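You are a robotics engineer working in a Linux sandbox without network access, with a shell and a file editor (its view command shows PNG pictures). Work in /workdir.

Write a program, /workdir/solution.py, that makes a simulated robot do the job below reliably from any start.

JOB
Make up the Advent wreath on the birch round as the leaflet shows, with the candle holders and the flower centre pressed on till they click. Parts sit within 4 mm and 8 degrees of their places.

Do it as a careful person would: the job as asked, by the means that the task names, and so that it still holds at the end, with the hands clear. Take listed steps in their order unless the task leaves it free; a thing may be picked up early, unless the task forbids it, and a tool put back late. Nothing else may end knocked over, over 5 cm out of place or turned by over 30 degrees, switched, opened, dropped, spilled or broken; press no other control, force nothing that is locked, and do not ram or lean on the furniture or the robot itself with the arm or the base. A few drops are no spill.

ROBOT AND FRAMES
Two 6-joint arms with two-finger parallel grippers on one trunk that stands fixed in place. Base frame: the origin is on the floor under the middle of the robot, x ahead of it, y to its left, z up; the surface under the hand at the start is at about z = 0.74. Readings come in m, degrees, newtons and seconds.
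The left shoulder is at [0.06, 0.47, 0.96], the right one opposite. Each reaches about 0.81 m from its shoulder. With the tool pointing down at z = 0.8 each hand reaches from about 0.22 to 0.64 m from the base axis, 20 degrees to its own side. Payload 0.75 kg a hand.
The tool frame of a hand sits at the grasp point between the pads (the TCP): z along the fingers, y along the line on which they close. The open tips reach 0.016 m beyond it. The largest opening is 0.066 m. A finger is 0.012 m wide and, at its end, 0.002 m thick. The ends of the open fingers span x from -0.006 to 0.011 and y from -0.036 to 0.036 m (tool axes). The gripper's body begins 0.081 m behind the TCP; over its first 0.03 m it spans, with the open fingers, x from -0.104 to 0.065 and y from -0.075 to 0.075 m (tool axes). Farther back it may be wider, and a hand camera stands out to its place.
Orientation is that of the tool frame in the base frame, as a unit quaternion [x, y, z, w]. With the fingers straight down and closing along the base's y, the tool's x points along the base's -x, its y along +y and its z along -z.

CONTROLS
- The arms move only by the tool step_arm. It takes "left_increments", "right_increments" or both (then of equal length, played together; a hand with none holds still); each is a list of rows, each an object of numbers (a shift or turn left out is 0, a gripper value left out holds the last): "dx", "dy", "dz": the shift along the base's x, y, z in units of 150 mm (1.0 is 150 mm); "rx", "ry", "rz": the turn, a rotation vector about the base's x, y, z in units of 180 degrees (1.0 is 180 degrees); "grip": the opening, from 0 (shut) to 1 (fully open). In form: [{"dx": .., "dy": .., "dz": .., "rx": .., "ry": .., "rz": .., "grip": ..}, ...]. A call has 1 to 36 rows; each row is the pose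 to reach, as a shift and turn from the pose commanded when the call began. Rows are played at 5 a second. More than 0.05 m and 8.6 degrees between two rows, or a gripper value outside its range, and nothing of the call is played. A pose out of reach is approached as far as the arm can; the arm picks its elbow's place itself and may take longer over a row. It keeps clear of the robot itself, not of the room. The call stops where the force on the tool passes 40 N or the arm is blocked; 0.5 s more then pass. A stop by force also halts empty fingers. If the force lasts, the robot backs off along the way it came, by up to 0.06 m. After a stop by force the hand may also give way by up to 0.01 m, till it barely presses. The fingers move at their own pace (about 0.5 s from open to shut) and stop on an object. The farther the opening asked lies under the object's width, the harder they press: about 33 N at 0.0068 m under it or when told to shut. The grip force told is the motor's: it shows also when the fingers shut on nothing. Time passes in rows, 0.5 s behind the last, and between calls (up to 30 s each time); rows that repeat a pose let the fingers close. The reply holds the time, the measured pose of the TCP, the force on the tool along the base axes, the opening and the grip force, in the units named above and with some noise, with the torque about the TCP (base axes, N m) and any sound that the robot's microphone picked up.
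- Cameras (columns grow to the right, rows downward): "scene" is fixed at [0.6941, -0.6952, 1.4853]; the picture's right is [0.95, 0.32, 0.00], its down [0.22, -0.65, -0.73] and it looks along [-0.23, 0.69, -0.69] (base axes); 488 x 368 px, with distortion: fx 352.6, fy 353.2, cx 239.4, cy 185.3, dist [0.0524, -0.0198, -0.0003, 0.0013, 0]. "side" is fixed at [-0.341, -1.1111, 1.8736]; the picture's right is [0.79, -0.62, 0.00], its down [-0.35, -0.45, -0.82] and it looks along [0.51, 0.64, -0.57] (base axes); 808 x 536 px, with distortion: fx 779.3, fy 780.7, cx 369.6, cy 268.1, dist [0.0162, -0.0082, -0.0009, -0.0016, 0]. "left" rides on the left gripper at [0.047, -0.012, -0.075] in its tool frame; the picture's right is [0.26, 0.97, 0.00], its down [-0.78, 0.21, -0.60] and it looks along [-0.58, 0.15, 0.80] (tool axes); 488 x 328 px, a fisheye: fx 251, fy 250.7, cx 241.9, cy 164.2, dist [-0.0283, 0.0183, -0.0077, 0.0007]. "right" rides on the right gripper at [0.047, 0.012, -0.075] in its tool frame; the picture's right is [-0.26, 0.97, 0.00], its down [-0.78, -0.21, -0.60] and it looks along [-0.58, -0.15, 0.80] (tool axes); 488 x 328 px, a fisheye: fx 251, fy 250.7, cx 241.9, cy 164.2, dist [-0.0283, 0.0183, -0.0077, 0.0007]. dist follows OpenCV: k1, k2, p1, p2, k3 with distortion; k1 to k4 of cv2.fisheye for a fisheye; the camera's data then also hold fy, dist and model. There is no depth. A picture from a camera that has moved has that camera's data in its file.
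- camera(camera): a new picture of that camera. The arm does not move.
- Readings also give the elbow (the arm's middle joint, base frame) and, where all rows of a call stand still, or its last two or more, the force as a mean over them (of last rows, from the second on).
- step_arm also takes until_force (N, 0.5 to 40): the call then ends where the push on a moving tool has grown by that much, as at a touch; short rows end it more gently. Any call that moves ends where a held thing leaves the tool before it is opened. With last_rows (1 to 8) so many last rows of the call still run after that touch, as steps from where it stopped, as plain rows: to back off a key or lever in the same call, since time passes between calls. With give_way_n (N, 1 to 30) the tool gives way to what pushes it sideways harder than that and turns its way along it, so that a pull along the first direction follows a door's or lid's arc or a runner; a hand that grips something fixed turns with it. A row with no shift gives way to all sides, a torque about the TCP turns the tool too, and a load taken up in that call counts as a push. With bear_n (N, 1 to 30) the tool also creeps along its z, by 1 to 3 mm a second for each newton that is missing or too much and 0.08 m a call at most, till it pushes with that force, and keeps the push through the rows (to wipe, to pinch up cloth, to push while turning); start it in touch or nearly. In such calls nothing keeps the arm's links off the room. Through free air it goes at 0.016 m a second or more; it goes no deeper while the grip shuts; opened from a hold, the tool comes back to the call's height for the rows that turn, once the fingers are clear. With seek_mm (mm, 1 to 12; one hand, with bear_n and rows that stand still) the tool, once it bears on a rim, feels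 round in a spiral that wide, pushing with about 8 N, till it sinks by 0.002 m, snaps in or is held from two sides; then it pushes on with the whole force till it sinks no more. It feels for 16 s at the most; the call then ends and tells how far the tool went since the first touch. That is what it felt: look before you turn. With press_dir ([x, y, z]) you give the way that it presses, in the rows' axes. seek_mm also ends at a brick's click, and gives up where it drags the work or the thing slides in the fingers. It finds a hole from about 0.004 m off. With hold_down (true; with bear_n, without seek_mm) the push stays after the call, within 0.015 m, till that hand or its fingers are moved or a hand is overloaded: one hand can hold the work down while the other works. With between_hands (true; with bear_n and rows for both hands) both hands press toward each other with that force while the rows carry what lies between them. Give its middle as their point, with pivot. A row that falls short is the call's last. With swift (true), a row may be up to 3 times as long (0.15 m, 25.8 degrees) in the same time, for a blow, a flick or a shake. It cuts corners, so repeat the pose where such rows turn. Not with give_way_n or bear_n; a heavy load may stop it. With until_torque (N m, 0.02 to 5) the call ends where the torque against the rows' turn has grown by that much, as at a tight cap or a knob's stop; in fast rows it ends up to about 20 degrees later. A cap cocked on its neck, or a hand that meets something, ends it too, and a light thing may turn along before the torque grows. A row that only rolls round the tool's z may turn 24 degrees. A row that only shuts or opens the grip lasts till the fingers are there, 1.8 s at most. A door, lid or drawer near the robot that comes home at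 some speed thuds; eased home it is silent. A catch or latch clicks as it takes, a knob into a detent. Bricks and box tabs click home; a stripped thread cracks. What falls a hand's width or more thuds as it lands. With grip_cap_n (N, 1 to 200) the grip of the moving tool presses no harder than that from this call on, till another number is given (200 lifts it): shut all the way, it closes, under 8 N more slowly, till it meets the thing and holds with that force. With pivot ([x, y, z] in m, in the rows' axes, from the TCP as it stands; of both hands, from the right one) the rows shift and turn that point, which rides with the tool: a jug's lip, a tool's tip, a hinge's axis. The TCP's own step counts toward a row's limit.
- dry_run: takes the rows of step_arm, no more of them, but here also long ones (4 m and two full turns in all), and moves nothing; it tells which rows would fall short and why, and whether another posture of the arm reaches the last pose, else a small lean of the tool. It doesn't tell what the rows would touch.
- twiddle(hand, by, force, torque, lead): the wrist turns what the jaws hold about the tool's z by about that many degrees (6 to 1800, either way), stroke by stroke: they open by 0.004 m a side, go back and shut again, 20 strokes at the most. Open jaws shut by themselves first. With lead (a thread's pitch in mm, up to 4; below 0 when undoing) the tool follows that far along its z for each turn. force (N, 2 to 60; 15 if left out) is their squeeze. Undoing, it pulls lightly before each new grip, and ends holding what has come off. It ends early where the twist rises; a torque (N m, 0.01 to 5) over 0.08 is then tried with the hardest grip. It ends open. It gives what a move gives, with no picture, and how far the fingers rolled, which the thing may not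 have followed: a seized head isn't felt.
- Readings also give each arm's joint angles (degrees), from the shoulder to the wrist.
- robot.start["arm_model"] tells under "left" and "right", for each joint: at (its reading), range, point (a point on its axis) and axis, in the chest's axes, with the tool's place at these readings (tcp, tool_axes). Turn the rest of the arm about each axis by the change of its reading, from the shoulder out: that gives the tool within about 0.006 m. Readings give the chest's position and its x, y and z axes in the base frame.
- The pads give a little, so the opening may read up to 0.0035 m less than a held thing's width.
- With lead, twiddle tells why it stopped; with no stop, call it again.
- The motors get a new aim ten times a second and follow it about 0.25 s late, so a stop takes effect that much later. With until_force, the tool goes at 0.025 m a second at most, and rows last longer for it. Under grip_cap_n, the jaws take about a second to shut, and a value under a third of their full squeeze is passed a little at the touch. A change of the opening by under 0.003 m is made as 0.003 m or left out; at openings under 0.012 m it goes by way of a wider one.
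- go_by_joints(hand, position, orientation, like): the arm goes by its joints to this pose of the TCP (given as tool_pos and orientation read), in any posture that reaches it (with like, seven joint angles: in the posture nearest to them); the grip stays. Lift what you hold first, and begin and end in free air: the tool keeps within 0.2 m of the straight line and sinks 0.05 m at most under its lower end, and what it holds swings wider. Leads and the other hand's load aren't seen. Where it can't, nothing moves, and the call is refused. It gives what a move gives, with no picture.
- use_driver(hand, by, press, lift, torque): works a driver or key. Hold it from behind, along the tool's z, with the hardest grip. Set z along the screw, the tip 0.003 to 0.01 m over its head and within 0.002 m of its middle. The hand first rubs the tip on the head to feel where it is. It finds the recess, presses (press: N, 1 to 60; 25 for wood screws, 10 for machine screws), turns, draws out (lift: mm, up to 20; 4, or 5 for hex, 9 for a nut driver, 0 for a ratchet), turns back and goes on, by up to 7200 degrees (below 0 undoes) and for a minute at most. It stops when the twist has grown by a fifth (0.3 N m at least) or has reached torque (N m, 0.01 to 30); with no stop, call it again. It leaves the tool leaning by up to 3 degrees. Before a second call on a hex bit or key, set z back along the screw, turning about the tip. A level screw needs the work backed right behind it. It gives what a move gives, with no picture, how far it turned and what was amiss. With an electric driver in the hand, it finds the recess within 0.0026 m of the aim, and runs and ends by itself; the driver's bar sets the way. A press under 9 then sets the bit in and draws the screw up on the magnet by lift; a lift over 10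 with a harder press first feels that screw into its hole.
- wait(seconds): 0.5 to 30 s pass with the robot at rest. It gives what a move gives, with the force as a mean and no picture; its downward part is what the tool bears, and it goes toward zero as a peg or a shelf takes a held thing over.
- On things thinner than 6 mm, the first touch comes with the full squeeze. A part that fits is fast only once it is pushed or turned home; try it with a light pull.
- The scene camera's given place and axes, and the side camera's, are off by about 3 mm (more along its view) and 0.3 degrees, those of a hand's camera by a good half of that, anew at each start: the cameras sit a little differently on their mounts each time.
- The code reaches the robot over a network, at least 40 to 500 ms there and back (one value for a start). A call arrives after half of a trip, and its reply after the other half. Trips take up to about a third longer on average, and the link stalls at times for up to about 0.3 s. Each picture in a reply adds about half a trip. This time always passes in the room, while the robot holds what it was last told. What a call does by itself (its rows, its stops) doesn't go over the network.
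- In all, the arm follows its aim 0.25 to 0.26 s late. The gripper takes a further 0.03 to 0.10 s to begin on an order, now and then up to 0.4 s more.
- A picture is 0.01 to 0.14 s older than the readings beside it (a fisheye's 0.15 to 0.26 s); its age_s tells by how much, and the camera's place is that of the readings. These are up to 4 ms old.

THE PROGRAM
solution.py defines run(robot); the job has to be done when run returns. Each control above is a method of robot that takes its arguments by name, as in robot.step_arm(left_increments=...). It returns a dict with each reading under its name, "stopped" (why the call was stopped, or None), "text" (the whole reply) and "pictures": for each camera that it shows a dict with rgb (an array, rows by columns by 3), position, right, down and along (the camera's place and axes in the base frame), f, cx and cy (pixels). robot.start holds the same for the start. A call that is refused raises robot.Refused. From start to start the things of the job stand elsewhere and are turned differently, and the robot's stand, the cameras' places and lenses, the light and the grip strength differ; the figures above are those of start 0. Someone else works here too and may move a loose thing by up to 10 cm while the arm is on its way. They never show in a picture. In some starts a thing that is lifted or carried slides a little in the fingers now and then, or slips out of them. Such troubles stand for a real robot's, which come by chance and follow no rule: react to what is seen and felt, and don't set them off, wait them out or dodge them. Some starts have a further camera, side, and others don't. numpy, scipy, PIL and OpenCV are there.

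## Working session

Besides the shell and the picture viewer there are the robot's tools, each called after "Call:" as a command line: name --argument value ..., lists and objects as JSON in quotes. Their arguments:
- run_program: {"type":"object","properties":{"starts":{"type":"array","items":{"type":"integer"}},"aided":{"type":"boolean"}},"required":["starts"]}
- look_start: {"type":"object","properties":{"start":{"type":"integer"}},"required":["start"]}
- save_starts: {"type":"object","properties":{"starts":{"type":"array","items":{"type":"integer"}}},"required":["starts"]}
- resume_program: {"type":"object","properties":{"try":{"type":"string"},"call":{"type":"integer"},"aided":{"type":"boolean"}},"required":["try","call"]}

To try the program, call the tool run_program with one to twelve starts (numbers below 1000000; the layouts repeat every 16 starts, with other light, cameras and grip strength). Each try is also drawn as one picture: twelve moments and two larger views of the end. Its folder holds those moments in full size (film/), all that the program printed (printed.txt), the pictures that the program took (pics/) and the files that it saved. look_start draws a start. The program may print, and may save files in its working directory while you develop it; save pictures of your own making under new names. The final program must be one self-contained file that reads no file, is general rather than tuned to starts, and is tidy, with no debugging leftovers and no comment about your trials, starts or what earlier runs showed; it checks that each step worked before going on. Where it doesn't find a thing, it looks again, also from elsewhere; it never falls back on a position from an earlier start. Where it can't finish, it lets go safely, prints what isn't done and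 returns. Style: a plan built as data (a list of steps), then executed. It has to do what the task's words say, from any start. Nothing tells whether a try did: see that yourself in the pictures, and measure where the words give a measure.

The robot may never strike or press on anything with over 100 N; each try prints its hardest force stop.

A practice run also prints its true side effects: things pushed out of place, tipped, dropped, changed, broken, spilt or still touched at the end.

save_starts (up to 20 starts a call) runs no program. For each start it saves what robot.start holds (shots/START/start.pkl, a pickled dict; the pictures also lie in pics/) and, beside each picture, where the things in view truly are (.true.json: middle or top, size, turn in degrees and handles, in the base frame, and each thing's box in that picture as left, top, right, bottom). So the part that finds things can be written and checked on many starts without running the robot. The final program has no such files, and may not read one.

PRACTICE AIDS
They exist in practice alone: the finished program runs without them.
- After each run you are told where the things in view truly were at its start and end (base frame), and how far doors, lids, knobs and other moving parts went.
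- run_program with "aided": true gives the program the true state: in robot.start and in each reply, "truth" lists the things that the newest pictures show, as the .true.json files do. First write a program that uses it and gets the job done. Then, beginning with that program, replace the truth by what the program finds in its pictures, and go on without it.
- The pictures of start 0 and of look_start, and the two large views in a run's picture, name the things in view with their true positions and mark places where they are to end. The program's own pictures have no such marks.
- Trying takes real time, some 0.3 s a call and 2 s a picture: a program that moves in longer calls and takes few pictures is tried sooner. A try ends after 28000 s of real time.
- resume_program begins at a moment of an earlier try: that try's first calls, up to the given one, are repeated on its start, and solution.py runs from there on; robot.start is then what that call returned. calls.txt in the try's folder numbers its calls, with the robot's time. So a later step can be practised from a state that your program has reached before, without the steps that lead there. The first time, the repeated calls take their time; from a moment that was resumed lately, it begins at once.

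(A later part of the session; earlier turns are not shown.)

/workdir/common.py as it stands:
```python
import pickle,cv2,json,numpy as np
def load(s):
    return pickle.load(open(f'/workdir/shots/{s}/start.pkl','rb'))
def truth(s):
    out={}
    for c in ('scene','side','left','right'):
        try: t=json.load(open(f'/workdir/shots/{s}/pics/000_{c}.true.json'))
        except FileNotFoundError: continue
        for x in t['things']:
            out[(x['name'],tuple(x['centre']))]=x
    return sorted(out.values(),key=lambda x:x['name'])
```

View /workdir/v/side2.png

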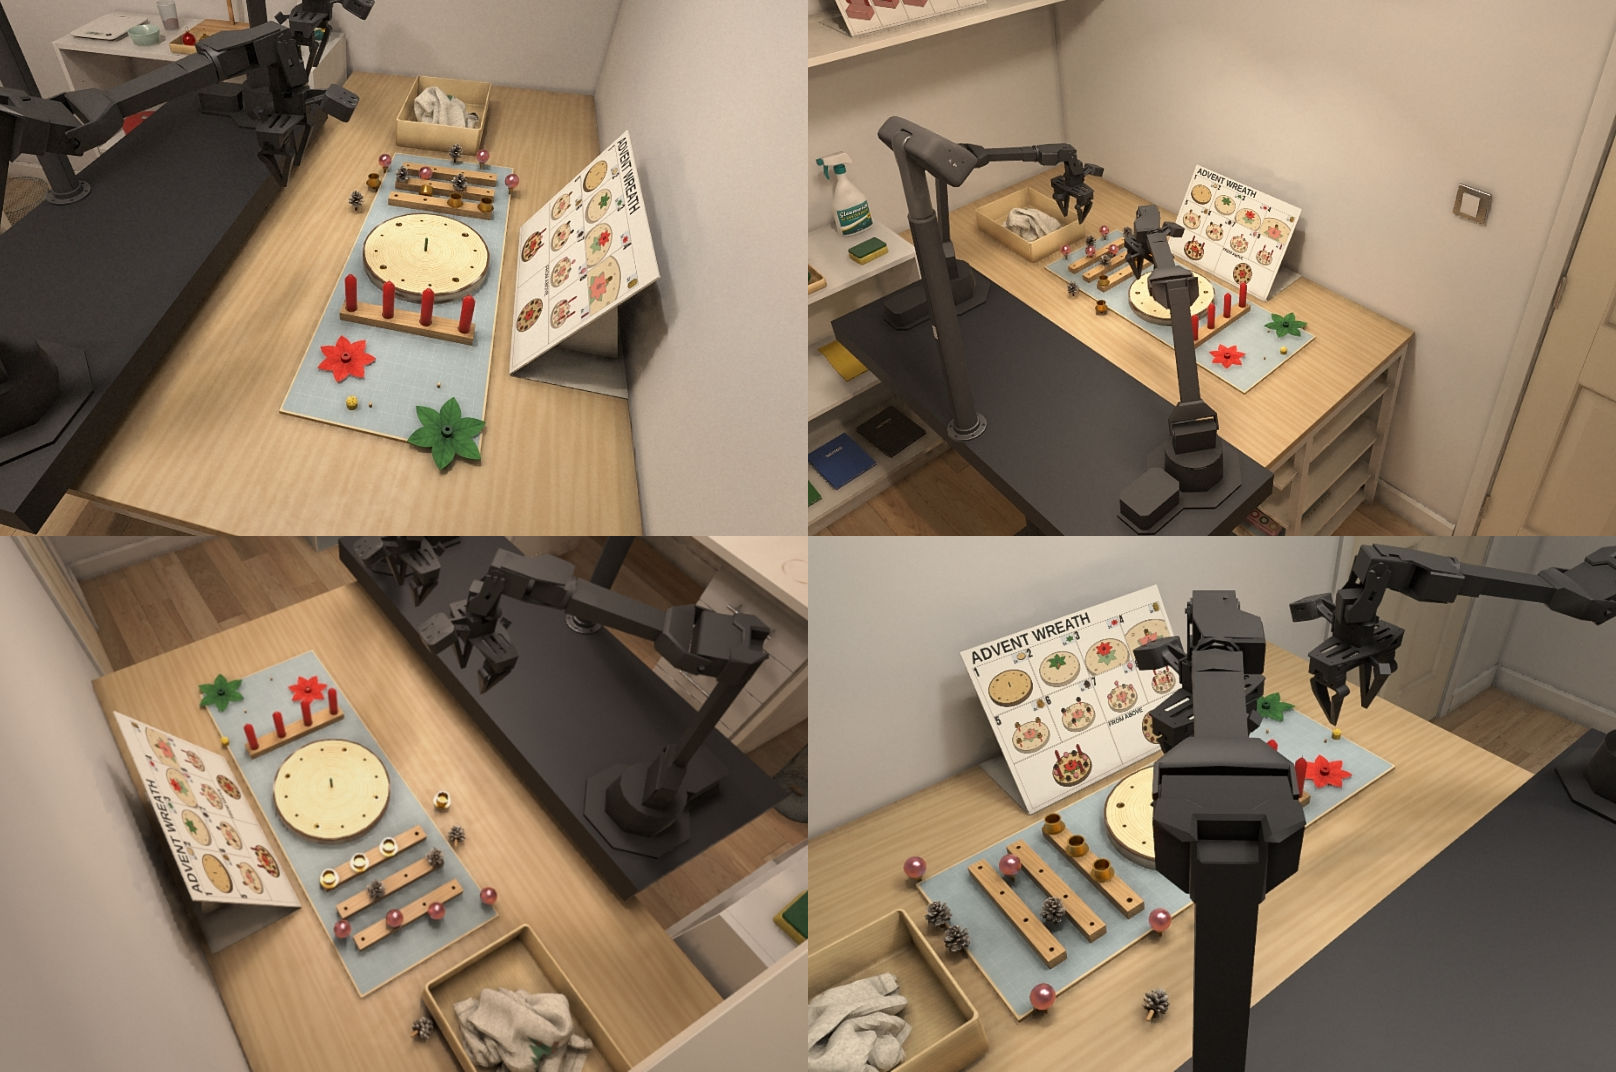

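View /workdir/v/side3.png

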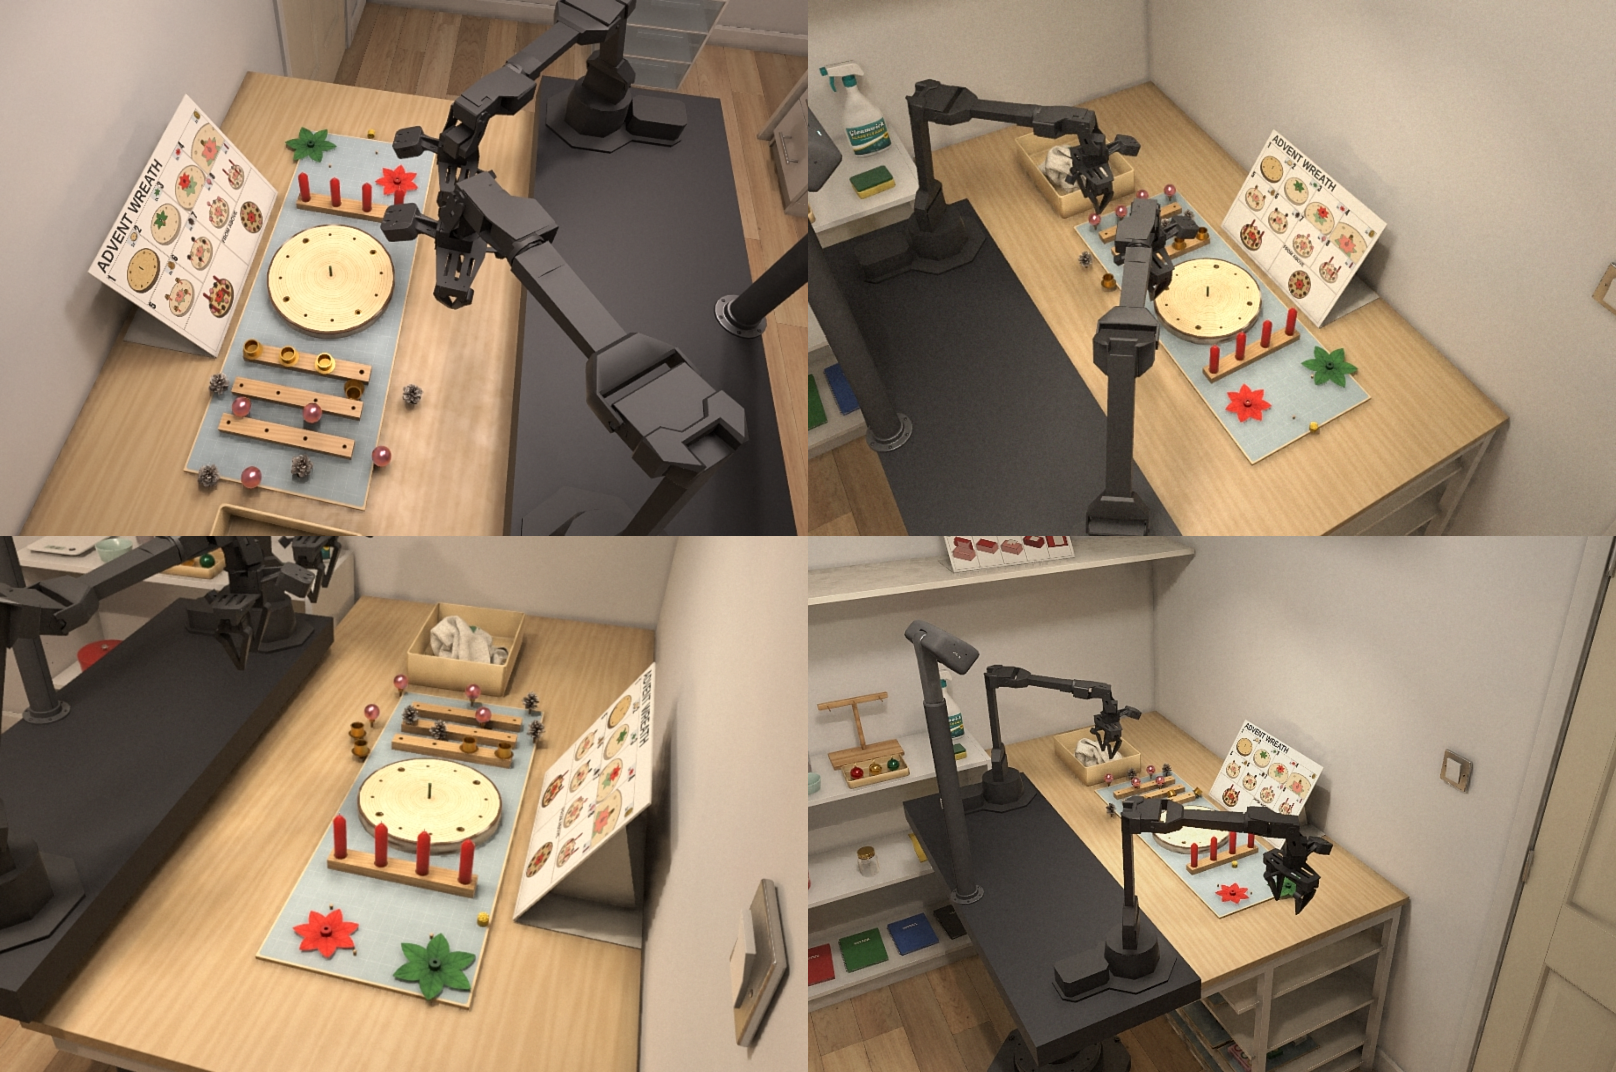

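```bash
cd /workdir; cat >> common.py <<'E'
def camR(p): return np.array([p['right'],p['down'],p['along']],float)
def project(p,X):
    X=np.atleast_2d(np.asarray(X,float)); c=(X-np.asarray(p['position']))@camR(p).T
    d=np.asarray(p['dist'],float)
    if p['model']=='fisheye':
        r=np.hypot(c[:,0],c[:,1]); th=np.arctan2(r,c[:,2]); t2=th*th
        td=th*(1+t2*(d[0]+t2*(d[1]+t2*(d[2]+t2*d[3])))); s=td/np.maximum(r,1e-12)
        x,y=c[:,0]*s,c[:,1]*s
    else:
        a,b=c[:,0]/c[:,2],c[:,1]/c[:,2]; r2=a*a+b*b; k=1+r2*(d[0]+r2*(d[1]+r2*d[4]))
        x=a*k+2*d[2]*a*b+d[3]*(r2+2*a*a); y=b*k+d[2]*(r2+2*b*b)+2*d[3]*a*b
    return np.c_[p['f']*x+p['cx'],p['fy']*y+p['cy']]
def rays(p,uv):
    uv=np.atleast_2d(np.asarray(uv,float)); K=np.array([[p['f'],0,p['cx']],[0,p['fy'],p['cy']],[0,0,1]])
    d=np.asarray(p['dist'],float)
    if p['model']=='fisheye':
        x=(uv[:,0]-p['cx'])/p['f'];y=(uv[:,1]-p['cy'])/p['fy'];td=np.hypot(x,y);th=td.copy()
        for _ in range(8):
            t2=th*th; th=td/(1+t2*(d[0]+t2*(d[1]+t2*(d[2]+t2*d[3]))))
        s=np.sin(th)/np.maximum(td,1e-12); c=np.c_[x*s,y*s,np.cos(th)]
    else:
        n=cv2.undistortPoints(uv[:,None,:],K,d)[:,0]; c=np.c_[n,np.ones(len(n))]; c/=np.linalg.norm(c,axis=1)[:,None]
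    return c@camR(p)
def onplane(p,uv,z):
    r=rays(p,uv); o=np.asarray(p['position']); return o+r*((z-o[2])/r[:,2])[:,None]
def triang(obs):
    A=np.zeros((3,3));b=np.zeros(3)
    for p,uv in obs:
        r=rays(p,uv)[0];M=np.eye(3)-np.outer(r,r);A+=M;b+=M@np.asarray(p['position'])
    return np.linalg.solve(A,b)
def ortho(p,z,x0,x1,y0,y1,res):
    xs=np.arange(x1,x0,-res);ys=np.arange(y1,y0,-res)
    X,Y=np.meshgrid(xs,ys,indexing='ij');uv=project(p,np.c_[X.ravel(),Y.ravel(),np.full(X.size,z)]).astype(np.float32)
    return cv2.remap(p['rgb'],uv[:,0].reshape(X.shape),uv[:,1].reshape(X.shape),cv2.INTER_CUBIC)
def loadpic(path):
    p=json.load(open(path[:-4]+'.json'));p['rgb']=cv2.imread(path)[...,::-1].copy();return p
def save(name,rgb,f=1):
    if f!=1: rgb=cv2.resize(rgb,None,fx=f,fy=f,interpolation=cv2.INTER_CUBIC)
    cv2.imwrite('/workdir/v/'+name+'.png',rgb[...,::-1])
E
python3 -c "
from common import *
d=load(0)['pictures']
sd=lambda u,v:(d['side'],(190+u/3.5-.36,110+v/3.5-.36)); sc=lambda u,v:(d['scene'],(170+u/4-.375,70+v/4-.375))
print('leaflet TL',triang([sd(771,62),sc(1032,86)]))
print('leaflet TR',triang([sd(1196,282),sc(1074,510)]))
print('leaflet BR',triang([sd(1000,688),sc(650,742)]))
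print('leaflet BL',triang([sd(615,426),sc(716,342)]))
print('stem top',triang([sd(588,571),sc(445,400)]))
print('stem foot',triang([sd(589,611),sc(443,435)]))
print('hole',triang([sd(608,524),sc(557,392)]))
print('hole',triang([sd(740,621),sc(519,521)]))
print('hole',triang([sd(568,703),sc(320,476)]))
print('mat',triang([sd(1209,873),sc(549,1046)]),triang([sd(822,1108),sc(5,872)]))
print('centre',triang([sd(958,860),sc(367,820)]))
ims=[]
for s in [4,12,10,2]:
    ims.append(ortho(load(s)['pictures']['side'],0.77,0.25,0.85,-0.42,0.62,0.0014))
save('o',np.vstack([np.hstack(ims[:2]),np.hstack(ims[2:])]))
"
```

```text
leaflet TL [0.89947487 0.29935117 1.00394327]
leaflet TR [ 0.90065946 -0.12232952  1.00304477]
leaflet BR [ 0.7487137  -0.12440576  0.74773457]
leaflet BL [0.74655162 0.29441252 0.7481469 ]
stem top [0.56249899 0.08658214 0.80704825]
stem foot [0.56370441 0.08738401 0.77237972]
hole [0.63586334 0.15954608 0.7750958 ]
hole [0.63563968 0.01332137 0.77484038]
hole [0.48991369 0.01356949 0.77451228]
mat [ 0.72372069 -0.3331357   0.74325932] [ 0.40504071 -0.33269332  0.74376164]
centre [ 0.59758303 -0.24073554  0.75770851]
```

View /workdir/v/o.png

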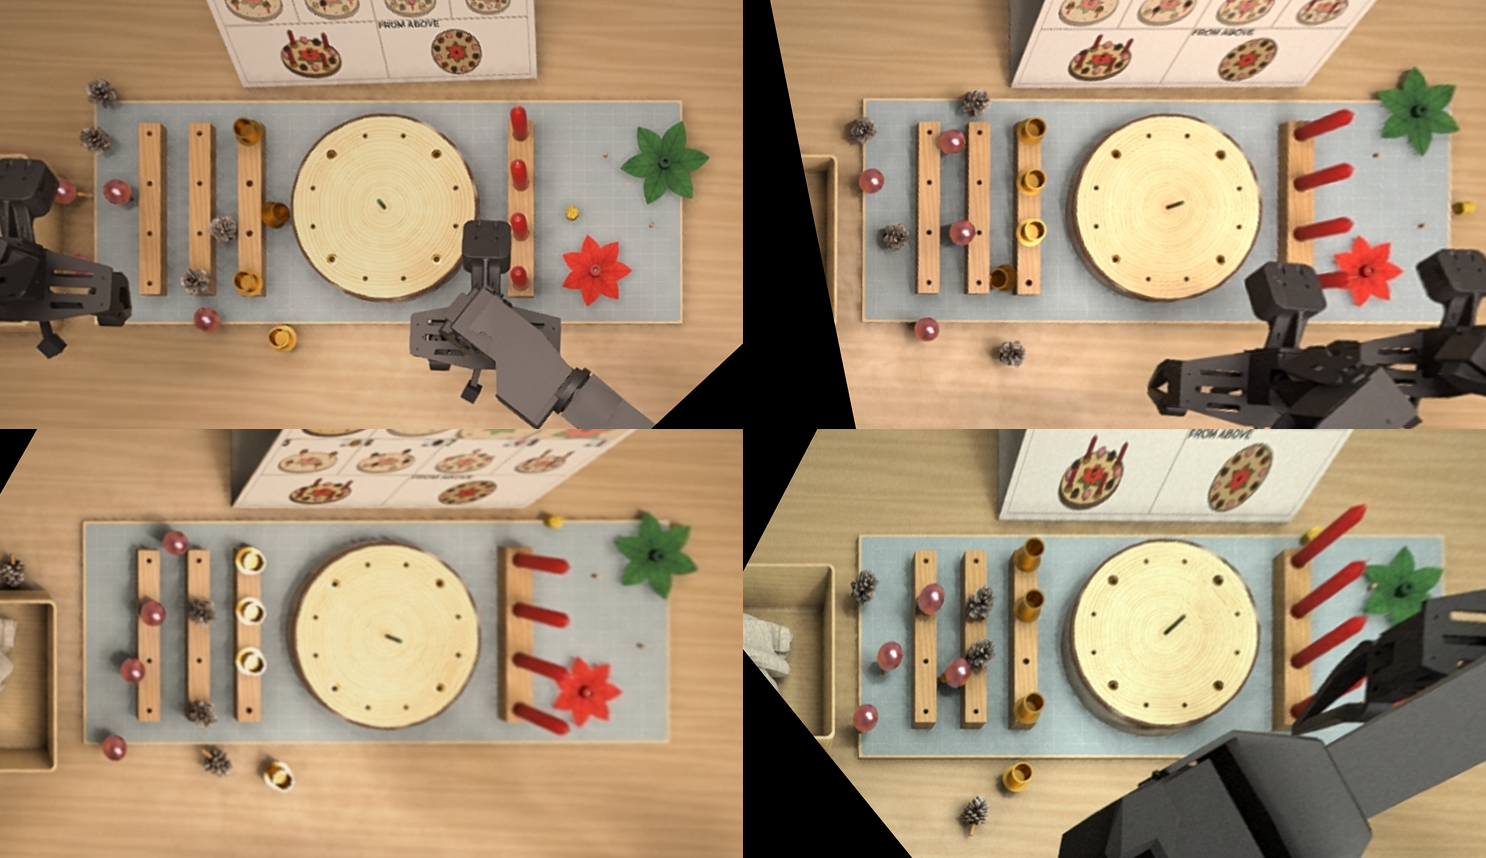

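```bash
cd /workdir; cat > solution.py <<'E'
import numpy as np, pickle, time
from scipy.spatial.transform import Rotation as Rot

DOWN = np.array([[-1.,0,0],[0,1,0],[0,0,-1]])
def run(robot):
    print([a for a in dir(robot) if not a.startswith('_')])
    st = dict(robot.start)
    cmd = {h:(np.array(st[h+'_tool_pos']), Rot.from_quat(st[h+'_orientation']).as_matrix()) for h in ('left','right')}
    def go(h,p,R,grip=None,**kw):
        p0,R0=cmd[h]; d=np.array(p)-p0; w=Rot.from_matrix(R@R0.T).as_rotvec()
        n=int(max(1,np.ceil(np.linalg.norm(d)/0.03),np.ceil(np.degrees(np.linalg.norm(w))/7)))
        rows=[]
        for i in range(1,n+1):
            f=i/n; r=dict(dx=d[0]*f/.15,dy=d[1]*f/.15,dz=d[2]*f/.15,rx=w[0]*f/np.pi,ry=w[1]*f/np.pi,rz=w[2]*f/np.pi)
            if grip is not None: r['grip']=grip
            rows.append(r)
        t=time.time()
        o=robot.step_arm(**{h+'_increments':rows},**kw)
        cmd[h]=(np.array(p),R)
        e=Rot.from_matrix(Rot.from_quat(o[h+'_orientation']).as_matrix()@R.T).as_rotvec()
        print('go',h,np.round(p,3),'err',np.round((np.array(o[h+'_tool_pos'])-p)*1000,1),np.round(np.degrees(e),1),o['stopped'],list(o['pictures']),o['time'],o[h+'_contact_force'],round(time.time()-t,2))
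        return o
    def pitch(a,yaw=0): return Rot.from_euler('z',yaw,degrees=True).as_matrix()@Rot.from_euler('y',-a,degrees=True).as_matrix()@DOWN
    o=go('right',[0.55,0.0,0.98],pitch(15))
    print(o['text']); print(list(o))
    o=robot.camera(camera='right'); print(o['text']); print(list(o))
    for y,z,x in [(-0.04,0.99,0.80),(0.04,0.99,0.80),(0.04,0.93,0.77),(-0.04,0.93,0.77),(0.0,0.85,0.725)]:
        go('right',[x-0.06,y,z],pitch(25))
        robot.camera(camera='right')
    go('right',[0.55,0.0,0.98],pitch(15))
    go('right',[0.4,-0.3,0.98],pitch(0))
    go('left',[0.45,0.35,1.0],pitch(0))
    for y,z,x in [(0.23,0.99,0.80),(0.14,0.99,0.80),(0.14,0.93,0.77),(0.23,0.93,0.77),(0.19,0.85,0.725),(0.02,0.85,0.725)]:
        go('left',[x-0.06,y,z],pitch(25))
        robot.camera(camera='left')
    go('left',[0.5,0.1,0.9],pitch(0));robot.camera(camera='left')
    go('left',[0.5,0.3,0.9],pitch(0));robot.camera(camera='left')
    go('left',[0.369,0.227,0.82],pitch(0));robot.camera(camera='left')
E
```

```text
(no output)
```

Call:
run_program --starts '[0]' --aided true

```text
start 0: the program ran to its end; ended at 37 s after 33 calls; force stops 0; side effects: none; picture: runs/002_start0/film.png
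truly, at the start (base frame, m): red candle middle [0.455, -0.11, 0.8], turned -90.0 degrees; pine cone pick middle [0.455, 0.34, 0.779], turned -90.0 degrees; bauble pick middle [0.406, 0.462, 0.775], turned 30.0 degrees; red candle middle [0.525, -0.11, 0.8], turned -90.0 degrees; pine cone pick middle [0.525, 0.34, 0.779], turned -90.0 degrees; bauble pick middle [0.525, 0.41, 0.779], turned -90.0 degrees; red candle middle [0.595, -0.11, 0.8], turned -90.0 degrees; pine cone pick middle [0.577, 0.494, 0.775], turned -30.0 degrees; bauble pick middle [0.595, 0.376, 0.77], turned -179.0 degrees; red candle middle [0.665, -0.11, 0.8], turned -90.0 degrees; pine cone pick middle [0.752, 0.346, 0.759], turned -117.0 degrees; bauble pick middle [0.697, 0.42, 0.775], turned -176.0 degrees; green leaf whorl middle [0.728, -0.262, 0.753], turned 177.0 degrees; red petal whorl middle [0.475, -0.303, 0.754], turned 159.0 degrees; candle holder middle [0.369, 0.227, 0.758], turned -135.0 degrees; candle holder middle [0.374, 0.316, 0.758], turned 128.0 degrees
truly, at the end (base frame, m): red candle middle [0.455, -0.11, 0.8], turned -90.0 degrees; pine cone pick middle [0.455, 0.34, 0.779], turned -90.0 degrees; bauble pick middle [0.406, 0.462, 0.775], turned 30.0 degrees; red candle middle [0.525, -0.11, 0.8], turned -90.0 degrees; pine cone pick middle [0.525, 0.34, 0.779], turned -90.0 degrees; bauble pick middle [0.525, 0.41, 0.779], turned -90.0 degrees; red candle middle [0.595, -0.11, 0.8], turned -90.0 degrees; pine cone pick middle [0.577, 0.494, 0.775], turned -30.0 degrees; bauble pick middle [0.595, 0.376, 0.77], turned -179.0 degrees; red candle middle [0.665, -0.11, 0.8], turned -90.0 degrees; pine cone pick middle [0.752, 0.346, 0.759], turned -117.0 degrees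; bauble pick middle [0.697, 0.42, 0.775], turned -176.0 degrees; green leaf whorl middle [0.728, -0.262, 0.753], turned 177.0 degrees; red petal whorl middle [0.475, -0.303, 0.754], turned 159.0 degrees; candle holder middle [0.369, 0.227, 0.758], turned -135.0 degrees; candle holder middle [0.374, 0.316, 0.758], turned 128.0 degrees
egrees)
right joints allow a turn about the tool's z of: [120.0, -220.0]
chest position: [-0.0001, 0.0001, 0.96]
chest axes: [[1.0, 0.0, 0.0], [0.0, 1.0, 0.0], [0.0, 0.0, 1.0]]
['stopped', 'text', 'time', 'left_tool_pos', 'left_orientation', 'left_contact_force', 'left_wrist_torque', 'left_width', 'left_grasp_force', 'left_joint angles', 'left_elbow', 'right_tool_pos', 'right_orientation', 'right_contact_force', 'right_wrist_torque', 'right_width', 'right_grasp_force', 'right_joint angles', 'right_elbow', 'right hand out of reach, approached as far as the arm can', "right joints allow a turn about the tool's z of", 'chest position', 'chest axes', 'truth', 'pictures']
taken
['stopped', 'text', 'taken', 'truth', 'pictures']
go right [ 0.74 -0.04  0.99] err [-293.6   -6.9   16. ] [ 0.1 17.2  0.5] None [] 3.1 [-1.8, -1.7, 1.1] 0.58
go right [0.74 0.04 0.99] err [-292.7  -86.8   15.2] [ 0.3 17.2  0.4] None [] 4.3 [-0.8, -1.3, 0.6] 0.64
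go right [0.71 0.04 0.93] err [-292.1  -90.1   -6.9] [-1.8 18.8 -0. ] None [] 5.9 [7.2, 10.2, 1.2] 0.85
go right [ 0.71 -0.04  0.93] err [-294.1  -86.4   -1.4] [-1.2 18.6  0.1] None [] 7.5 [5.9, 6.6, 0.0] 0.76
go right [0.665 0.    0.85 ] err [-292.2  -88.8   19.8] [ 0.4 17.   0.1] None [] 9.3 [1.3, 0.4, 2.1] 0.83
go right [0.55 0.   0.98] err [-290.3  -88.5   -1. ] [-1.3 17.7 -0.4] None [] 11.6 [0.2, 0.5, -3.0] 1.06
go right [ 0.4  -0.3   0.98] err [-290.6  -85.    21. ] [ 0.5 16.9 -0.1] None [] 14.7 [2.9, 3.3, 1.0] 1.75
go left [0.45 0.35 1.  ] err [-3.4  2.6  0.6] [ 0.8  0.3 -0.1] None [] 18.7 [-6.8, 3.0, -2.3] 2.09
go left [0.74 0.23 0.99] err [-98.2  42.5  -0.2] [0.9 8.9 0.7] None [] 21.2 [-2.2, 0.6, 1.0] 1.53
go left [0.74 0.14 0.99] err [-99.1 129.3   0.2] [1.  8.8 0.3] None [] 22.4 [-0.7, 0.6, 0.8] 0.54
go left [0.71 0.14 0.93] err [-100.9  129.6  -20.3] [ 1.9 10.9  0.4] None [] 24.2 [12.2, -4.7, 1.0] 0.79
go left [0.71 0.23 0.93] err [-102.3  126.8  -17.9] [ 1.5 10.6  0.5] None [] 25.8 [10.5, -3.1, -1.1] 0.77
go left [0.665 0.19  0.85 ] err [-104.4  130.1  -11.9] [ 1.5 10.3  0.5] None [] 27.6 [7.1, -1.4, -0.7] 0.82
go left [0.665 0.02  0.85 ] err [-103.5  132.    -0.4] [1.3 8.9 0.3] None [] 29.8 [-9.2, 5.8, 0.4] 1.07
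go left [0.5 0.1 0.9] err [-99.6 126.7  -8.3] [ 1.9  9.1 -0.1] None [] 32.3 [5.8, -5.5, -0.6] 1.21
go left [0.5 0.3 0.9] err [-102.5  126.3   -1.4] [ 1.   9.8 -0.1] None [] 34.7 [7.0, -0.4, -0.9] 1.16
go left [0.369 0.227 0.82 ] err [-101.3  130.     4.5] [ 1.5  9.1 -0.2] None [] 36.9 [5.0, -2.7, -1.9] 1.14
```

```bash
cd /workdir; ls runs/002_start0 runs/002_start0/pics | head -40; head -32 runs/002_start0/printed.txt; head -c 1500 runs/002_start0/calls.txt
```

```text
runs/002_start0:
calls.txt
film
film.png
pics
printed.txt
solution.py

runs/002_start0/pics:
000_left.json
000_left.png
000_right.json
000_right.png
000_scene.json
000_scene.png
000_side.json
000_side.png
002_right.json
002_right.png
004_right.json
004_right.png
006_right.json
006_right.png
009_right.json
009_right.png
011_right.json
011_right.png
013_right.json
013_right.png
020_left.json
020_left.png
022_left.json
022_left.png
025_left.json
025_left.png
027_left.json
027_left.png
029_left.json
029_left.png
032_left.json
['Refused', 'start']
go right [0.55 0.   0.98] err [-105.8  -45.5   25.8] [0.1 7.4 0.5] None [] 1.8 [-2.9, -2.0, 0.7] 1.11
time: 1.8
left_tool_pos: [0.272, 0.7655, 1.0316]
left_orientation: [-0.001, 1.0, -0.015, -0.009]
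left_contact_force: [0.9, 1.9, 1.5]
left_wrist_torque: [-0.04, 0.03, 0.03]
left_width: 0.0661
left_grasp_force: 0.0
left_joint angles: [-54.4, 2.4, 0.0, 92.6, 0.0, 87.1, -54.3]
left_elbow: [0.102, 0.528, 1.2569]
right_tool_pos: [0.4442, -0.0455, 1.0058]
right_orientation: [-0.004, 0.998, 0.001, 0.066]
right_contact_force: [-2.9, -2.0, 0.7]
right_wrist_torque: [0.11, -0.07, 0.05]
right_width: 0.0661
right_grasp_force: 0.0
right_joint angles: [49.8, 53.8, 0.0, 13.7, -5.9, 107.3, 47.3]
right_elbow: [0.2389, -0.258, 1.0892]
right hand out of reach, approached as far as the arm can: row 5 (row 5: the arm is stretched; short by 0.029 m and 2.0 degrees)
right joints allow a turn about the tool's z of: [120.0, -220.0]
chest position: [-0.0001, 0.0001, 0.96]
chest axes: [[1.0, 0.0, 0.0], [0.0, 1.0, 0.0], [0.0, 0.0, 1.0]]
['stopped', 'text', 'time', 'left_tool_pos', 'left_orientation', 'left_contact_force', 'left_wrist_torque', 'left_width', 'left_grasp_force', 'left_joint angles', 'left_elbow', 'right_tool_pos', 'right_orientation', 'right_contact_force', 'right_wrist_torque', 'right_width', 'right_grasp_force', 'right_joint angles', 'right_elbow', 'right hand out of reach, approached as far as the arm can', "right joints allow a turn about the tool's z of", 'chest position', 'chest axes', 'truth', 'pictures']
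taken
['stopped', 'text', 'taken', 'truth', 'pictures']
go right [ 0.74 -0.04  0.99] err [-293.6   -6.9   16. ] [ 0.1 17.2  0.5] None [] 3.1 [-1.8, -1.7, 1.1] 0.58
go right [0.74 0.04 0.99] err [-292.7  -86.8   15.2] [ 0.3 17.2  0.4] None [] 4.3 [-0.8, -1.3, 0.6] 0.64
go right [0.71 0.04 0.93] err [-292.1  -90.1   -6.9] [-1.8 18.8 -0. ] None [] 5.9 [7.2, 10.2, 1.2] 0.85
go right [ 0.71 -0.04  0.93] err [-294.1  -86.4   -1.4] [-1.2 18.6  0.1] None [] 7.5 [5.9, 6.6, 0.0] 0.76
go right [0.665 0.    0.85 ] err [-292.2  -88.8   19.8] [ 0.4 17.   0.1] None [] 9.3 [1.3, 0.4, 2.1] 0.83
go right [0.55 0.   0.98] err [-290.3  -88.5   -1. ] [-1.3 17.7 -0.4] None [] 11.6 [0.2, 0.5, -3.0] 1.06
1 1.8 s step_arm
2 2.0 s camera
3 3.1 s step_arm
4 3.2 s camera
5 4.3 s step_arm
6 4.5 s camera
7 5.9 s step_arm
8 6.1 s camera
9 7.5 s step_arm
10 7.7 s camera
11 9.3 s step_arm
12 9.6 s camera
13 11.6 s step_arm
14 14.7 s step_arm
15 18.7 s step_arm
16 21.2 s step_arm
17 21.4 s camera
18 22.4 s step_arm
19 22.7 s camera
20 24.2 s step_arm
21 24.4 s camera
22 25.8 s step_arm
23 26.0 s camera
24 27.6 s step_arm
25 27.8 s camera
26 29.8 s step_arm
27 30.1 s camera
28 32.3 s step_arm
29 32.5 s camera
30 34.7 s step_arm
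31 34.9 s camera
32 36.9 s step_arm
33 37.1 s camera
```

```bash
cd /workdir
python3 -c "
from common import *
ims=[loadpic(f'runs/002_start0/pics/{n}.png')['rgb'][::-1,::-1] for n in ['022_left','027_left','029_left','033_left']]
save('a',np.vstack([np.hstack(ims[:2]),np.hstack(ims[2:])]),1.5)"
```

```text
Traceback (most recent call last):
  File "<string>", line 3, in <module>
    ims=[loadpic(f'runs/002_start0/pics/{n}.png')['rgb'][::-1,::-1] for n in ['022_left','027_left','029_left','033_left']]
         ~~~~~~~^^^^^^^^^^^^^^^^^^^^^^^^^^^^^^^^^
  File "/workdir/common.py", line 47, in loadpic
    p=json.load(open(path[:-4]+'.json'));p['rgb']=cv2.imread(path)[...,::-1].copy();return p
                ~~~~^^^^^^^^^^^^^^^^^^^
FileNotFoundError: [Errno 2] No such file or directory: 'runs/002_start0/pics/033_left.json'
```

View /workdir/v/a.png

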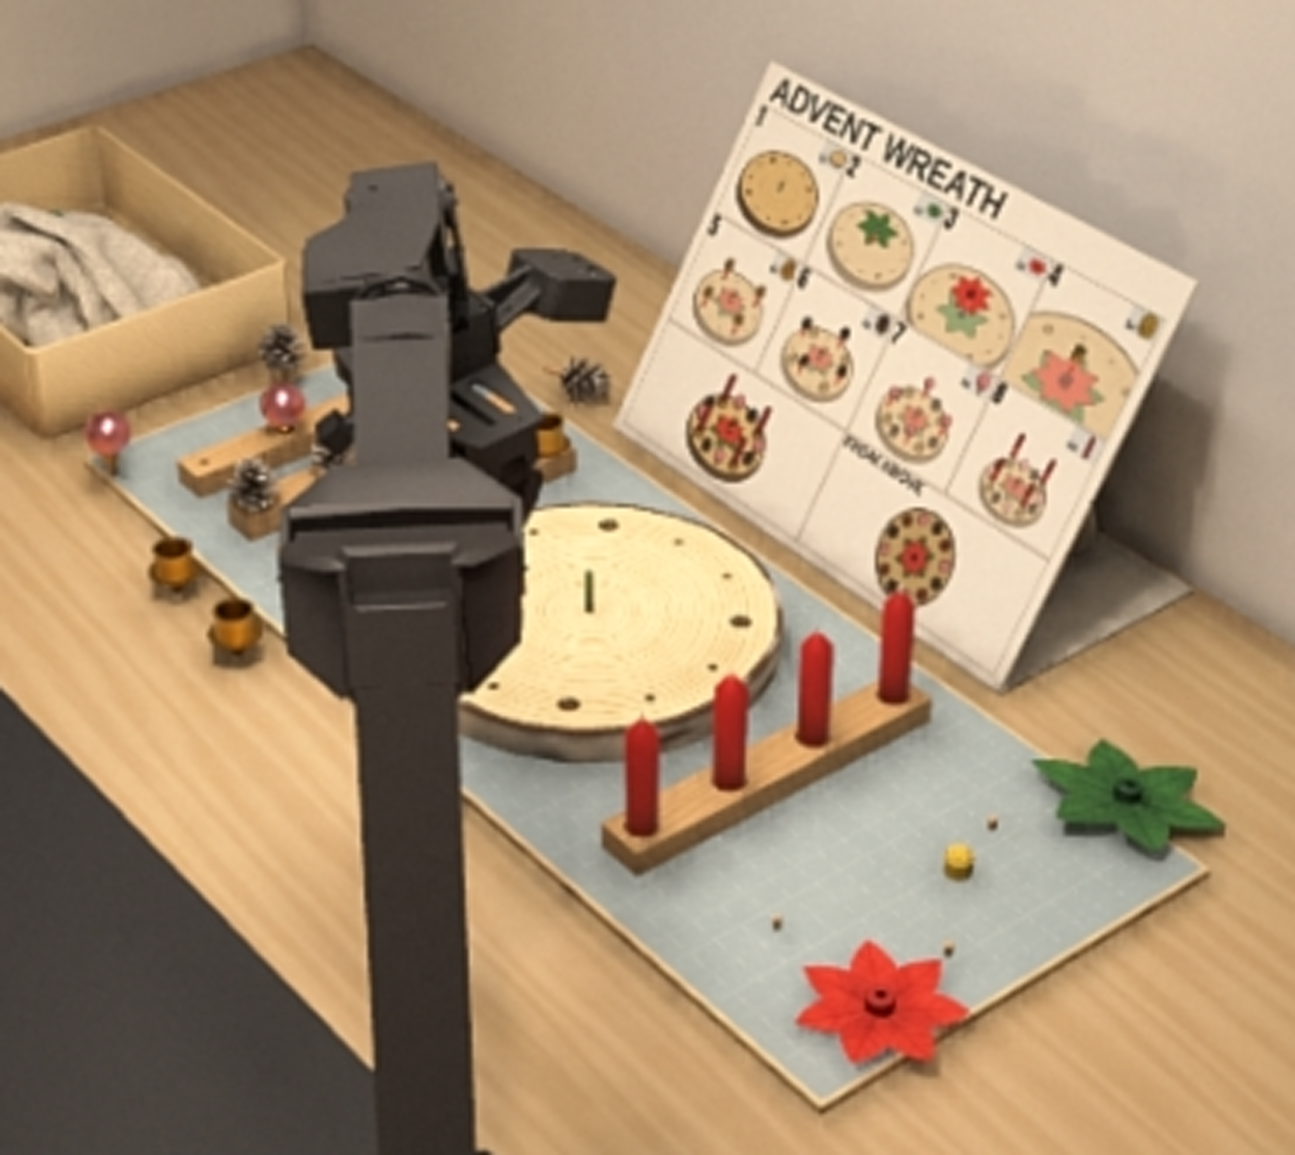

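```bash
cd /workdir; df -h . | tail -1; mkdir -p src; cat > src/kin0.py <<'E'
import numpy as np, pickle, time
from scipy.spatial.transform import Rotation as Rot
UPPER, FORE, HAND = (0.06, 0.30), 0.30, 0.1997
LINK_TO_TOOL = np.array([[0., 0, 1], [0, 1, 0], [-1, 0, 0]])
SH={'left':np.array([.06,.47,.96]),'right':np.array([.06,-.47,.96])}
def rx(a): c,s=np.cos(a),np.sin(a); return np.array([[1,0,0],[0,c,-s],[0,s,c]])
def ry(a): c,s=np.cos(a),np.sin(a); return np.array([[c,0,s],[0,1,0],[-s,0,c]])
def rz(a): c,s=np.cos(a),np.sin(a); return np.array([[c,-s,0],[s,c,0],[0,0,1]])
def fk(sh,q):
    A=rz(q[0])@ry(q[1]); B=A@ry(q[2]); C=B@rx(q[3])@ry(q[4])@rx(q[5])
    return sh+A@[UPPER[0],0,UPPER[1]]+B[:,0]*FORE+C[:,0]*HAND, C@LINK_TO_TOOL
def ik(sh,p,R):
    w=p-HAND*R[:,2]-sh; q0=np.arctan2(w[1],w[0]); r=np.hypot(w[0],w[1]); L=np.hypot(*UPPER); d=np.hypot(r,w[2])
    if d>L+FORE: return None
    el=np.arctan2(w[2],r)
    up=el+np.arccos((L*L+d*d-FORE**2)/(2*L*d)); fo=el-np.arccos((FORE**2+d*d-L*L)/(2*FORE*d))
    q1=np.arctan2(UPPER[1],UPPER[0])-up; q2=-fo-q1
    W=(rz(q0)@ry(q1+q2)).T@R@LINK_TO_TOOL.T
    return np.array([q0,q1,q2,np.arctan2(W[1,0],-W[2,0]),np.arccos(np.clip(W[0,0],-1,1)),np.arctan2(W[0,1],W[0,2])])
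DOWN = np.array([[-1.,0,0],[0,1,0],[0,0,-1]])
def att(yaw,tilt): return rz(np.radians(yaw))@ry(-np.radians(tilt))@DOWN
def bearing(h,p): d=np.array(p)-SH[h]; return np.degrees(np.arctan2(d[1],d[0]))
E
cat > src/exp0.py <<'E'
class X:
    def __init__(s,robot):
        s.r=robot; s.log=[]; st=robot.start; s.o=st
        s.cmd={h:s.meas(h) for h in SH}
    def meas(s,h): return np.array(s.o[h+'_tool_pos']), Rot.from_quat(s.o[h+'_orientation']).as_matrix()
    def go(s,h,p,R,grip=None,step=0.03,hold=0,quiet=False,**kw):
        p=np.array(p,float)
        q=ik(SH[h],p,R)
        if q is None or np.linalg.norm(p-HAND*R[:,2]-SH[h])>0.604: print('UNREACH',p); return
        p0,R0=s.cmd[h]; d=p-p0; w=Rot.from_matrix(R@R0.T).as_rotvec()
        n=int(max(1,np.ceil(np.linalg.norm(d)/step),np.ceil(np.degrees(np.linalg.norm(w))/7)))
        rows=[]
        for i in range(1,n+1+hold):
            f=min(1,i/n); r=dict(dx=d[0]*f/.15,dy=d[1]*f/.15,dz=d[2]*f/.15,rx=w[0]*f/np.pi,ry=w[1]*f/np.pi,rz=w[2]*f/np.pi)
            if grip is not None: r['grip']=grip
            rows.append(r)
        o=s.r.step_arm(**{h+'_increments':rows},**kw); s.o=o
        s.cmd[h]=(p,R)
        s.log.append(('go',h,p,R,{k:v for k,v in o.items() if k!='pictures'}))
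        pm,Rm=s.meas(h)
        ex=[l for l in o['text'].split('\n') if not l.startswith(('left_','right_','chest','time')) and 'joints allow' not in l]
        if not quiet or ex: print('go',h,np.round(p,3),'err',np.round((pm-p)*1000,1),'dq',np.round(np.degrees(ik(SH[h],pm,Rm)-q),2),o['stopped'],o['time'],o[h+'_contact_force'],o[h+'_width'],o[h+'_grasp_force'],ex)
        return o
    def pic(s,c):
        o=s.r.camera(camera=c); p=o['pictures'][c]
        s.log.append(('pic',c,p,{k:v for k,v in s.o.items() if k!='pictures'},o.get('truth')))
        return p
    def done(s): pickle.dump(s.log,open('log.pkl','wb'))
E
cat > src/e2.py <<'E'
def run(robot):
    x=X(robot)
    def look(h,p,tilt,dy=0,**kw):
        if x.go(h,p,att(bearing(h,p)+dy,tilt),hold=1,**kw): x.pic(h)
    x.go('right',[0.3,-0.4,0.98],att(10,10))
    x.go('left',[0.45,0.35,1.0],att(-15,10))
    look('left',[0.70,0.25,0.95],45)
    look('left',[0.73,0.2,0.97],60)
    look('left',[0.71,0.08,0.97],65)
    look('left',[0.69,0.05,0.90],60)
    look('left',[0.69,0.07,0.85],55)
    look('left',[0.70,0.2,0.87],45)
    for p,t in [([0.6,0.1,0.87],40),([0.5,0.12,0.87],30),([0.5,0.12,0.93],10),([0.45,0.15,0.9],0),([0.45,0.1,0.85],45),([0.5,0.2,0.87],20),([0.5,0.3,0.9],0),([0.55,0.35,0.87],0),([0.55,0.42,0.86],20),([0.45,0.4,0.86],0)]:
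        look('left',p,t)
    look('left',[0.369,0.227,0.83],0)
    look('left',[0.369,0.227,0.79],30)
    look('left',[0.369,0.227,0.765],45)
    x.go('left',[0.369,0.227,0.85],att(-30,45))
    look('left',[0.406,0.462,0.85],45)
    look('left',[0.386,0.462,0.80],45)
    look('left',[0.386,0.462,0.88],45)
    look('left',[0.557,0.494,0.88],45)
    look('left',[0.55,0.494,0.83],35)
    x.go('left',[0.5,0.45,0.95],att(0,20))
    for p,t in [([0.475,-0.303,0.87],0),([0.475,-0.303,0.79],0),([0.475,-0.303,0.78],40),([0.59,-0.24,0.8],20),([0.59,-0.24,0.775],40),([0.70,-0.27,0.79],40),([0.5,-0.2,0.9],30),([0.44,-0.125,0.87],40),([0.5,0.0,0.92],45),([0.53,0.05,0.9],55)]:
        look('right',p,t)
    x.go('right',[0.4,-0.2,0.95],att(35,30))
    h='left'; P=np.array([0.58,0.1,0.88]); R=att(bearing(h,P),40)
    x.go(h,P,R)
    for ax in range(3):
        for d in [2,4,6,8,10,14,18,14,10,8,6,4,2,0,-2,-4,-8,-12]:
            p=P.copy();p[ax]+=d/1000
            x.go(h,p,R)
    x.done()
E
cat src/kin0.py src/exp0.py src/e2.py > solution.py
python3 -c "
exec(open('src/kin0.py').read())
from common import *
d=load(0)
for h in SH:
    p=np.array(d[h+'_tool_pos']);R=Rot.from_quat(d[h+'_orientation']).as_matrix()
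    q=ik(SH[h],p,R);print(np.degrees(q),d['arm_model'][h]['at'],fk(SH[h],q)[0]-p)
"
```

```text
/dev/vda        252G  1.4G   80G   2% /
[ 5.43771303e+01  2.26039596e+00  2.71498176e+00 -4.90818609e-03
  8.69959285e+01  5.42628804e+01] [-54.37, 2.38, 0.0, 92.57, -0.03, 87.09, -54.34] [0. 0. 0.]
[ 5.32248790e+01  2.28499089e+01 -2.51866103e+01  9.48965228e-04
  9.29096536e+01  5.32249224e+01] [53.21, 23.01, 0.0, 64.6, 0.08, 93.04, 53.12] [-5.55111512e-17  0.00000000e+00  0.00000000e+00]
```

Call:
run_program --starts '[0]'

```text
start 0: the program ran to its end; ended at 138 s after 128 calls; force stops 0; side effects: none; picture: runs/003_start0/film.png
truly, at the start (base frame, m): red candle middle [0.455, -0.11, 0.8], turned -90.0 degrees; pine cone pick middle [0.455, 0.34, 0.779], turned -90.0 degrees; bauble pick middle [0.406, 0.462, 0.775], turned 30.0 degrees; red candle middle [0.525, -0.11, 0.8], turned -90.0 degrees; pine cone pick middle [0.525, 0.34, 0.779], turned -90.0 degrees; bauble pick middle [0.525, 0.41, 0.779], turned -90.0 degrees; red candle middle [0.595, -0.11, 0.8], turned -90.0 degrees; pine cone pick middle [0.577, 0.494, 0.775], turned -30.0 degrees; bauble pick middle [0.595, 0.376, 0.77], turned -179.0 degrees; red candle middle [0.665, -0.11, 0.8], turned -90.0 degrees; pine cone pick middle [0.752, 0.346, 0.759], turned -117.0 degrees; bauble pick middle [0.697, 0.42, 0.775], turned -176.0 degrees; green leaf whorl middle [0.728, -0.262, 0.753], turned 177.0 degrees; red petal whorl middle [0.475, -0.303, 0.754], turned 159.0 degrees; candle holder middle [0.369, 0.227, 0.758], turned -135.0 degrees; candle holder middle [0.374, 0.316, 0.758], turned 128.0 degrees
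truly, at the end (base frame, m): red candle middle [0.455, -0.11, 0.8], turned -90.0 degrees; pine cone pick middle [0.455, 0.34, 0.779], turned -90.0 degrees; bauble pick middle [0.406, 0.462, 0.775], turned 30.0 degrees; red candle middle [0.525, -0.11, 0.8], turned -90.0 degrees; pine cone pick middle [0.525, 0.34, 0.779], turned -90.0 degrees; bauble pick middle [0.525, 0.41, 0.779], turned -90.0 degrees; red candle middle [0.595, -0.11, 0.8], turned -90.0 degrees; pine cone pick middle [0.577, 0.494, 0.775], turned -30.0 degrees; bauble pick middle [0.595, 0.376, 0.77], turned -179.0 degrees; red candle middle [0.665, -0.11, 0.8], turned -90.0 degrees; pine cone pick middle [0.752, 0.346, 0.759], turned -117.0 degrees; bauble pick middle [0.697, 0.42, 0.775], turned -176.0 degrees; green leaf whorl middle [0.728, -0.262, 0.753], turned 177.0 degrees; red petal whorl middle [0.475, -0.303, 0.754], turned 159.0 degrees; candle holder middle [0.369, 0.227, 0.758], turned -135.0 degrees; candle holder middle [0.374, 0.316, 0.758], turned 128.0 degrees
 0.0661 0.1 []
go left [0.58  0.1   0.882] err [-2.7  1.4  3.5] dq [ -0.26   9.67 -25.3    0.81  34.05  -0.64] None 122.0 [9.3, -6.8, -0.2] 0.0661 0.1 []
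go left [0.58  0.1   0.884] err [-3.   2.1  0.7] dq [ -0.21   9.77 -24.95   0.75  33.7   -0.57] None 122.9 [2.8, -4.0, -2.3] 0.0661 0.1 []
go left [0.58  0.1   0.886] err [-3.8  2.8 -0.9] dq [ -0.21   9.85 -24.82   0.8   33.76  -0.62] None 123.8 [-1.1, -0.1, -2.2] 0.0661 0.0 []
go left [0.58  0.1   0.888] err [-4.5  3.2 -2.8] dq [ -0.24  10.   -24.75   0.88  33.79  -0.79] None 124.9 [-2.9, 1.2, -2.8] 0.0661 0.1 []
go left [0.58 0.1  0.89] err [-3.8  3.  -1.6] dq [ -0.19  10.1  -25.1    0.77  33.9   -0.7 ] None 125.9 [-3.6, 2.2, -3.6] 0.0661 0.0 []
go left [0.58  0.1   0.894] err [-4.2  3.2 -4.1] dq [ -0.22  10.36 -25.07   0.86  33.75  -0.75] None 126.8 [-3.5, 1.8, -3.7] 0.0661 0.1 []
go left [0.58  0.1   0.898] err [-3.6  3.  -3.7] dq [ -0.19  10.8  -25.93   0.8   34.28  -0.69] None 127.7 [-1.6, 2.1, -3.4] 0.0661 0.1 []
go left [0.58  0.1   0.894] err [-2.5  2.3  1.3] dq [ -0.2   10.41 -26.11   0.84  34.39  -0.71] None 128.6 [8.7, -6.7, 0.7] 0.0661 0.1 []
go left [0.58 0.1  0.89] err [-1.8  1.9  4.2] dq [ -0.19  10.01 -25.91   0.83  34.2   -0.67] None 129.5 [9.4, -7.7, 1.1] 0.0661 0.1 []
go left [0.58  0.1   0.888] err [-2.2  2.   4.8] dq [ -0.2    9.78 -25.63   0.84  34.15  -0.69] None 130.4 [9.4, -7.3, -0.1] 0.0661 0.1 []
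go left [0.58  0.1   0.886] err [-1.7  1.8  6.9] dq [ -0.16   9.64 -25.77   0.75  34.29  -0.62] None 131.4 [8.5, -5.2, 1.3] 0.0661 0.1 []
go left [0.58  0.1   0.884] err [-1.7  2.   7. ] dq [ -0.15   9.51 -25.58   0.74  34.23  -0.61] None 132.3 [8.8, -6.6, 0.6] 0.0661 0.0 []
go left [0.58  0.1   0.882] err [-2.   2.3  6.8] dq [ -0.14   9.31 -25.2    0.74  34.05  -0.6 ] None 133.2 [8.4, -6.6, 0.4] 0.0661 0.0 []
go left [0.58 0.1  0.88] err [-1.5  2.   9. ] dq [ -0.16   9.11 -25.23   0.83  34.06  -0.66] None 134.2 [7.7, -5.6, -0.2] 0.0661 0.1 []
go left [0.58  0.1   0.878] err [-2.1  2.6  8. ] dq [ -0.09   8.88 -24.66   0.64  33.8   -0.54] None 135.2 [6.1, -4.0, 0.0] 0.0661 0.1 []
go left [0.58  0.1   0.876] err [-1.7  2.4 10.3] dq [ -0.11   8.62 -24.58   0.73  33.75  -0.55] None 136.1 [6.5, -5.0, 0.3] 0.0661 0.0 []
go left [0.58  0.1   0.872] err [-0.8  1.7 13.9] dq [ -0.1    8.4  -24.88   0.68  34.01  -0.52] None 137.0 [6.6, -5.1, 1.9] 0.0661 0.1 []
go left [0.58  0.1   0.868] err [-1.6  2.3 12.8] dq [ -0.08   8.08 -24.17   0.64  33.73  -0.5 ] None 137.9 [7.4, -5.6, 1.1] 0.0661 0.1 []
```

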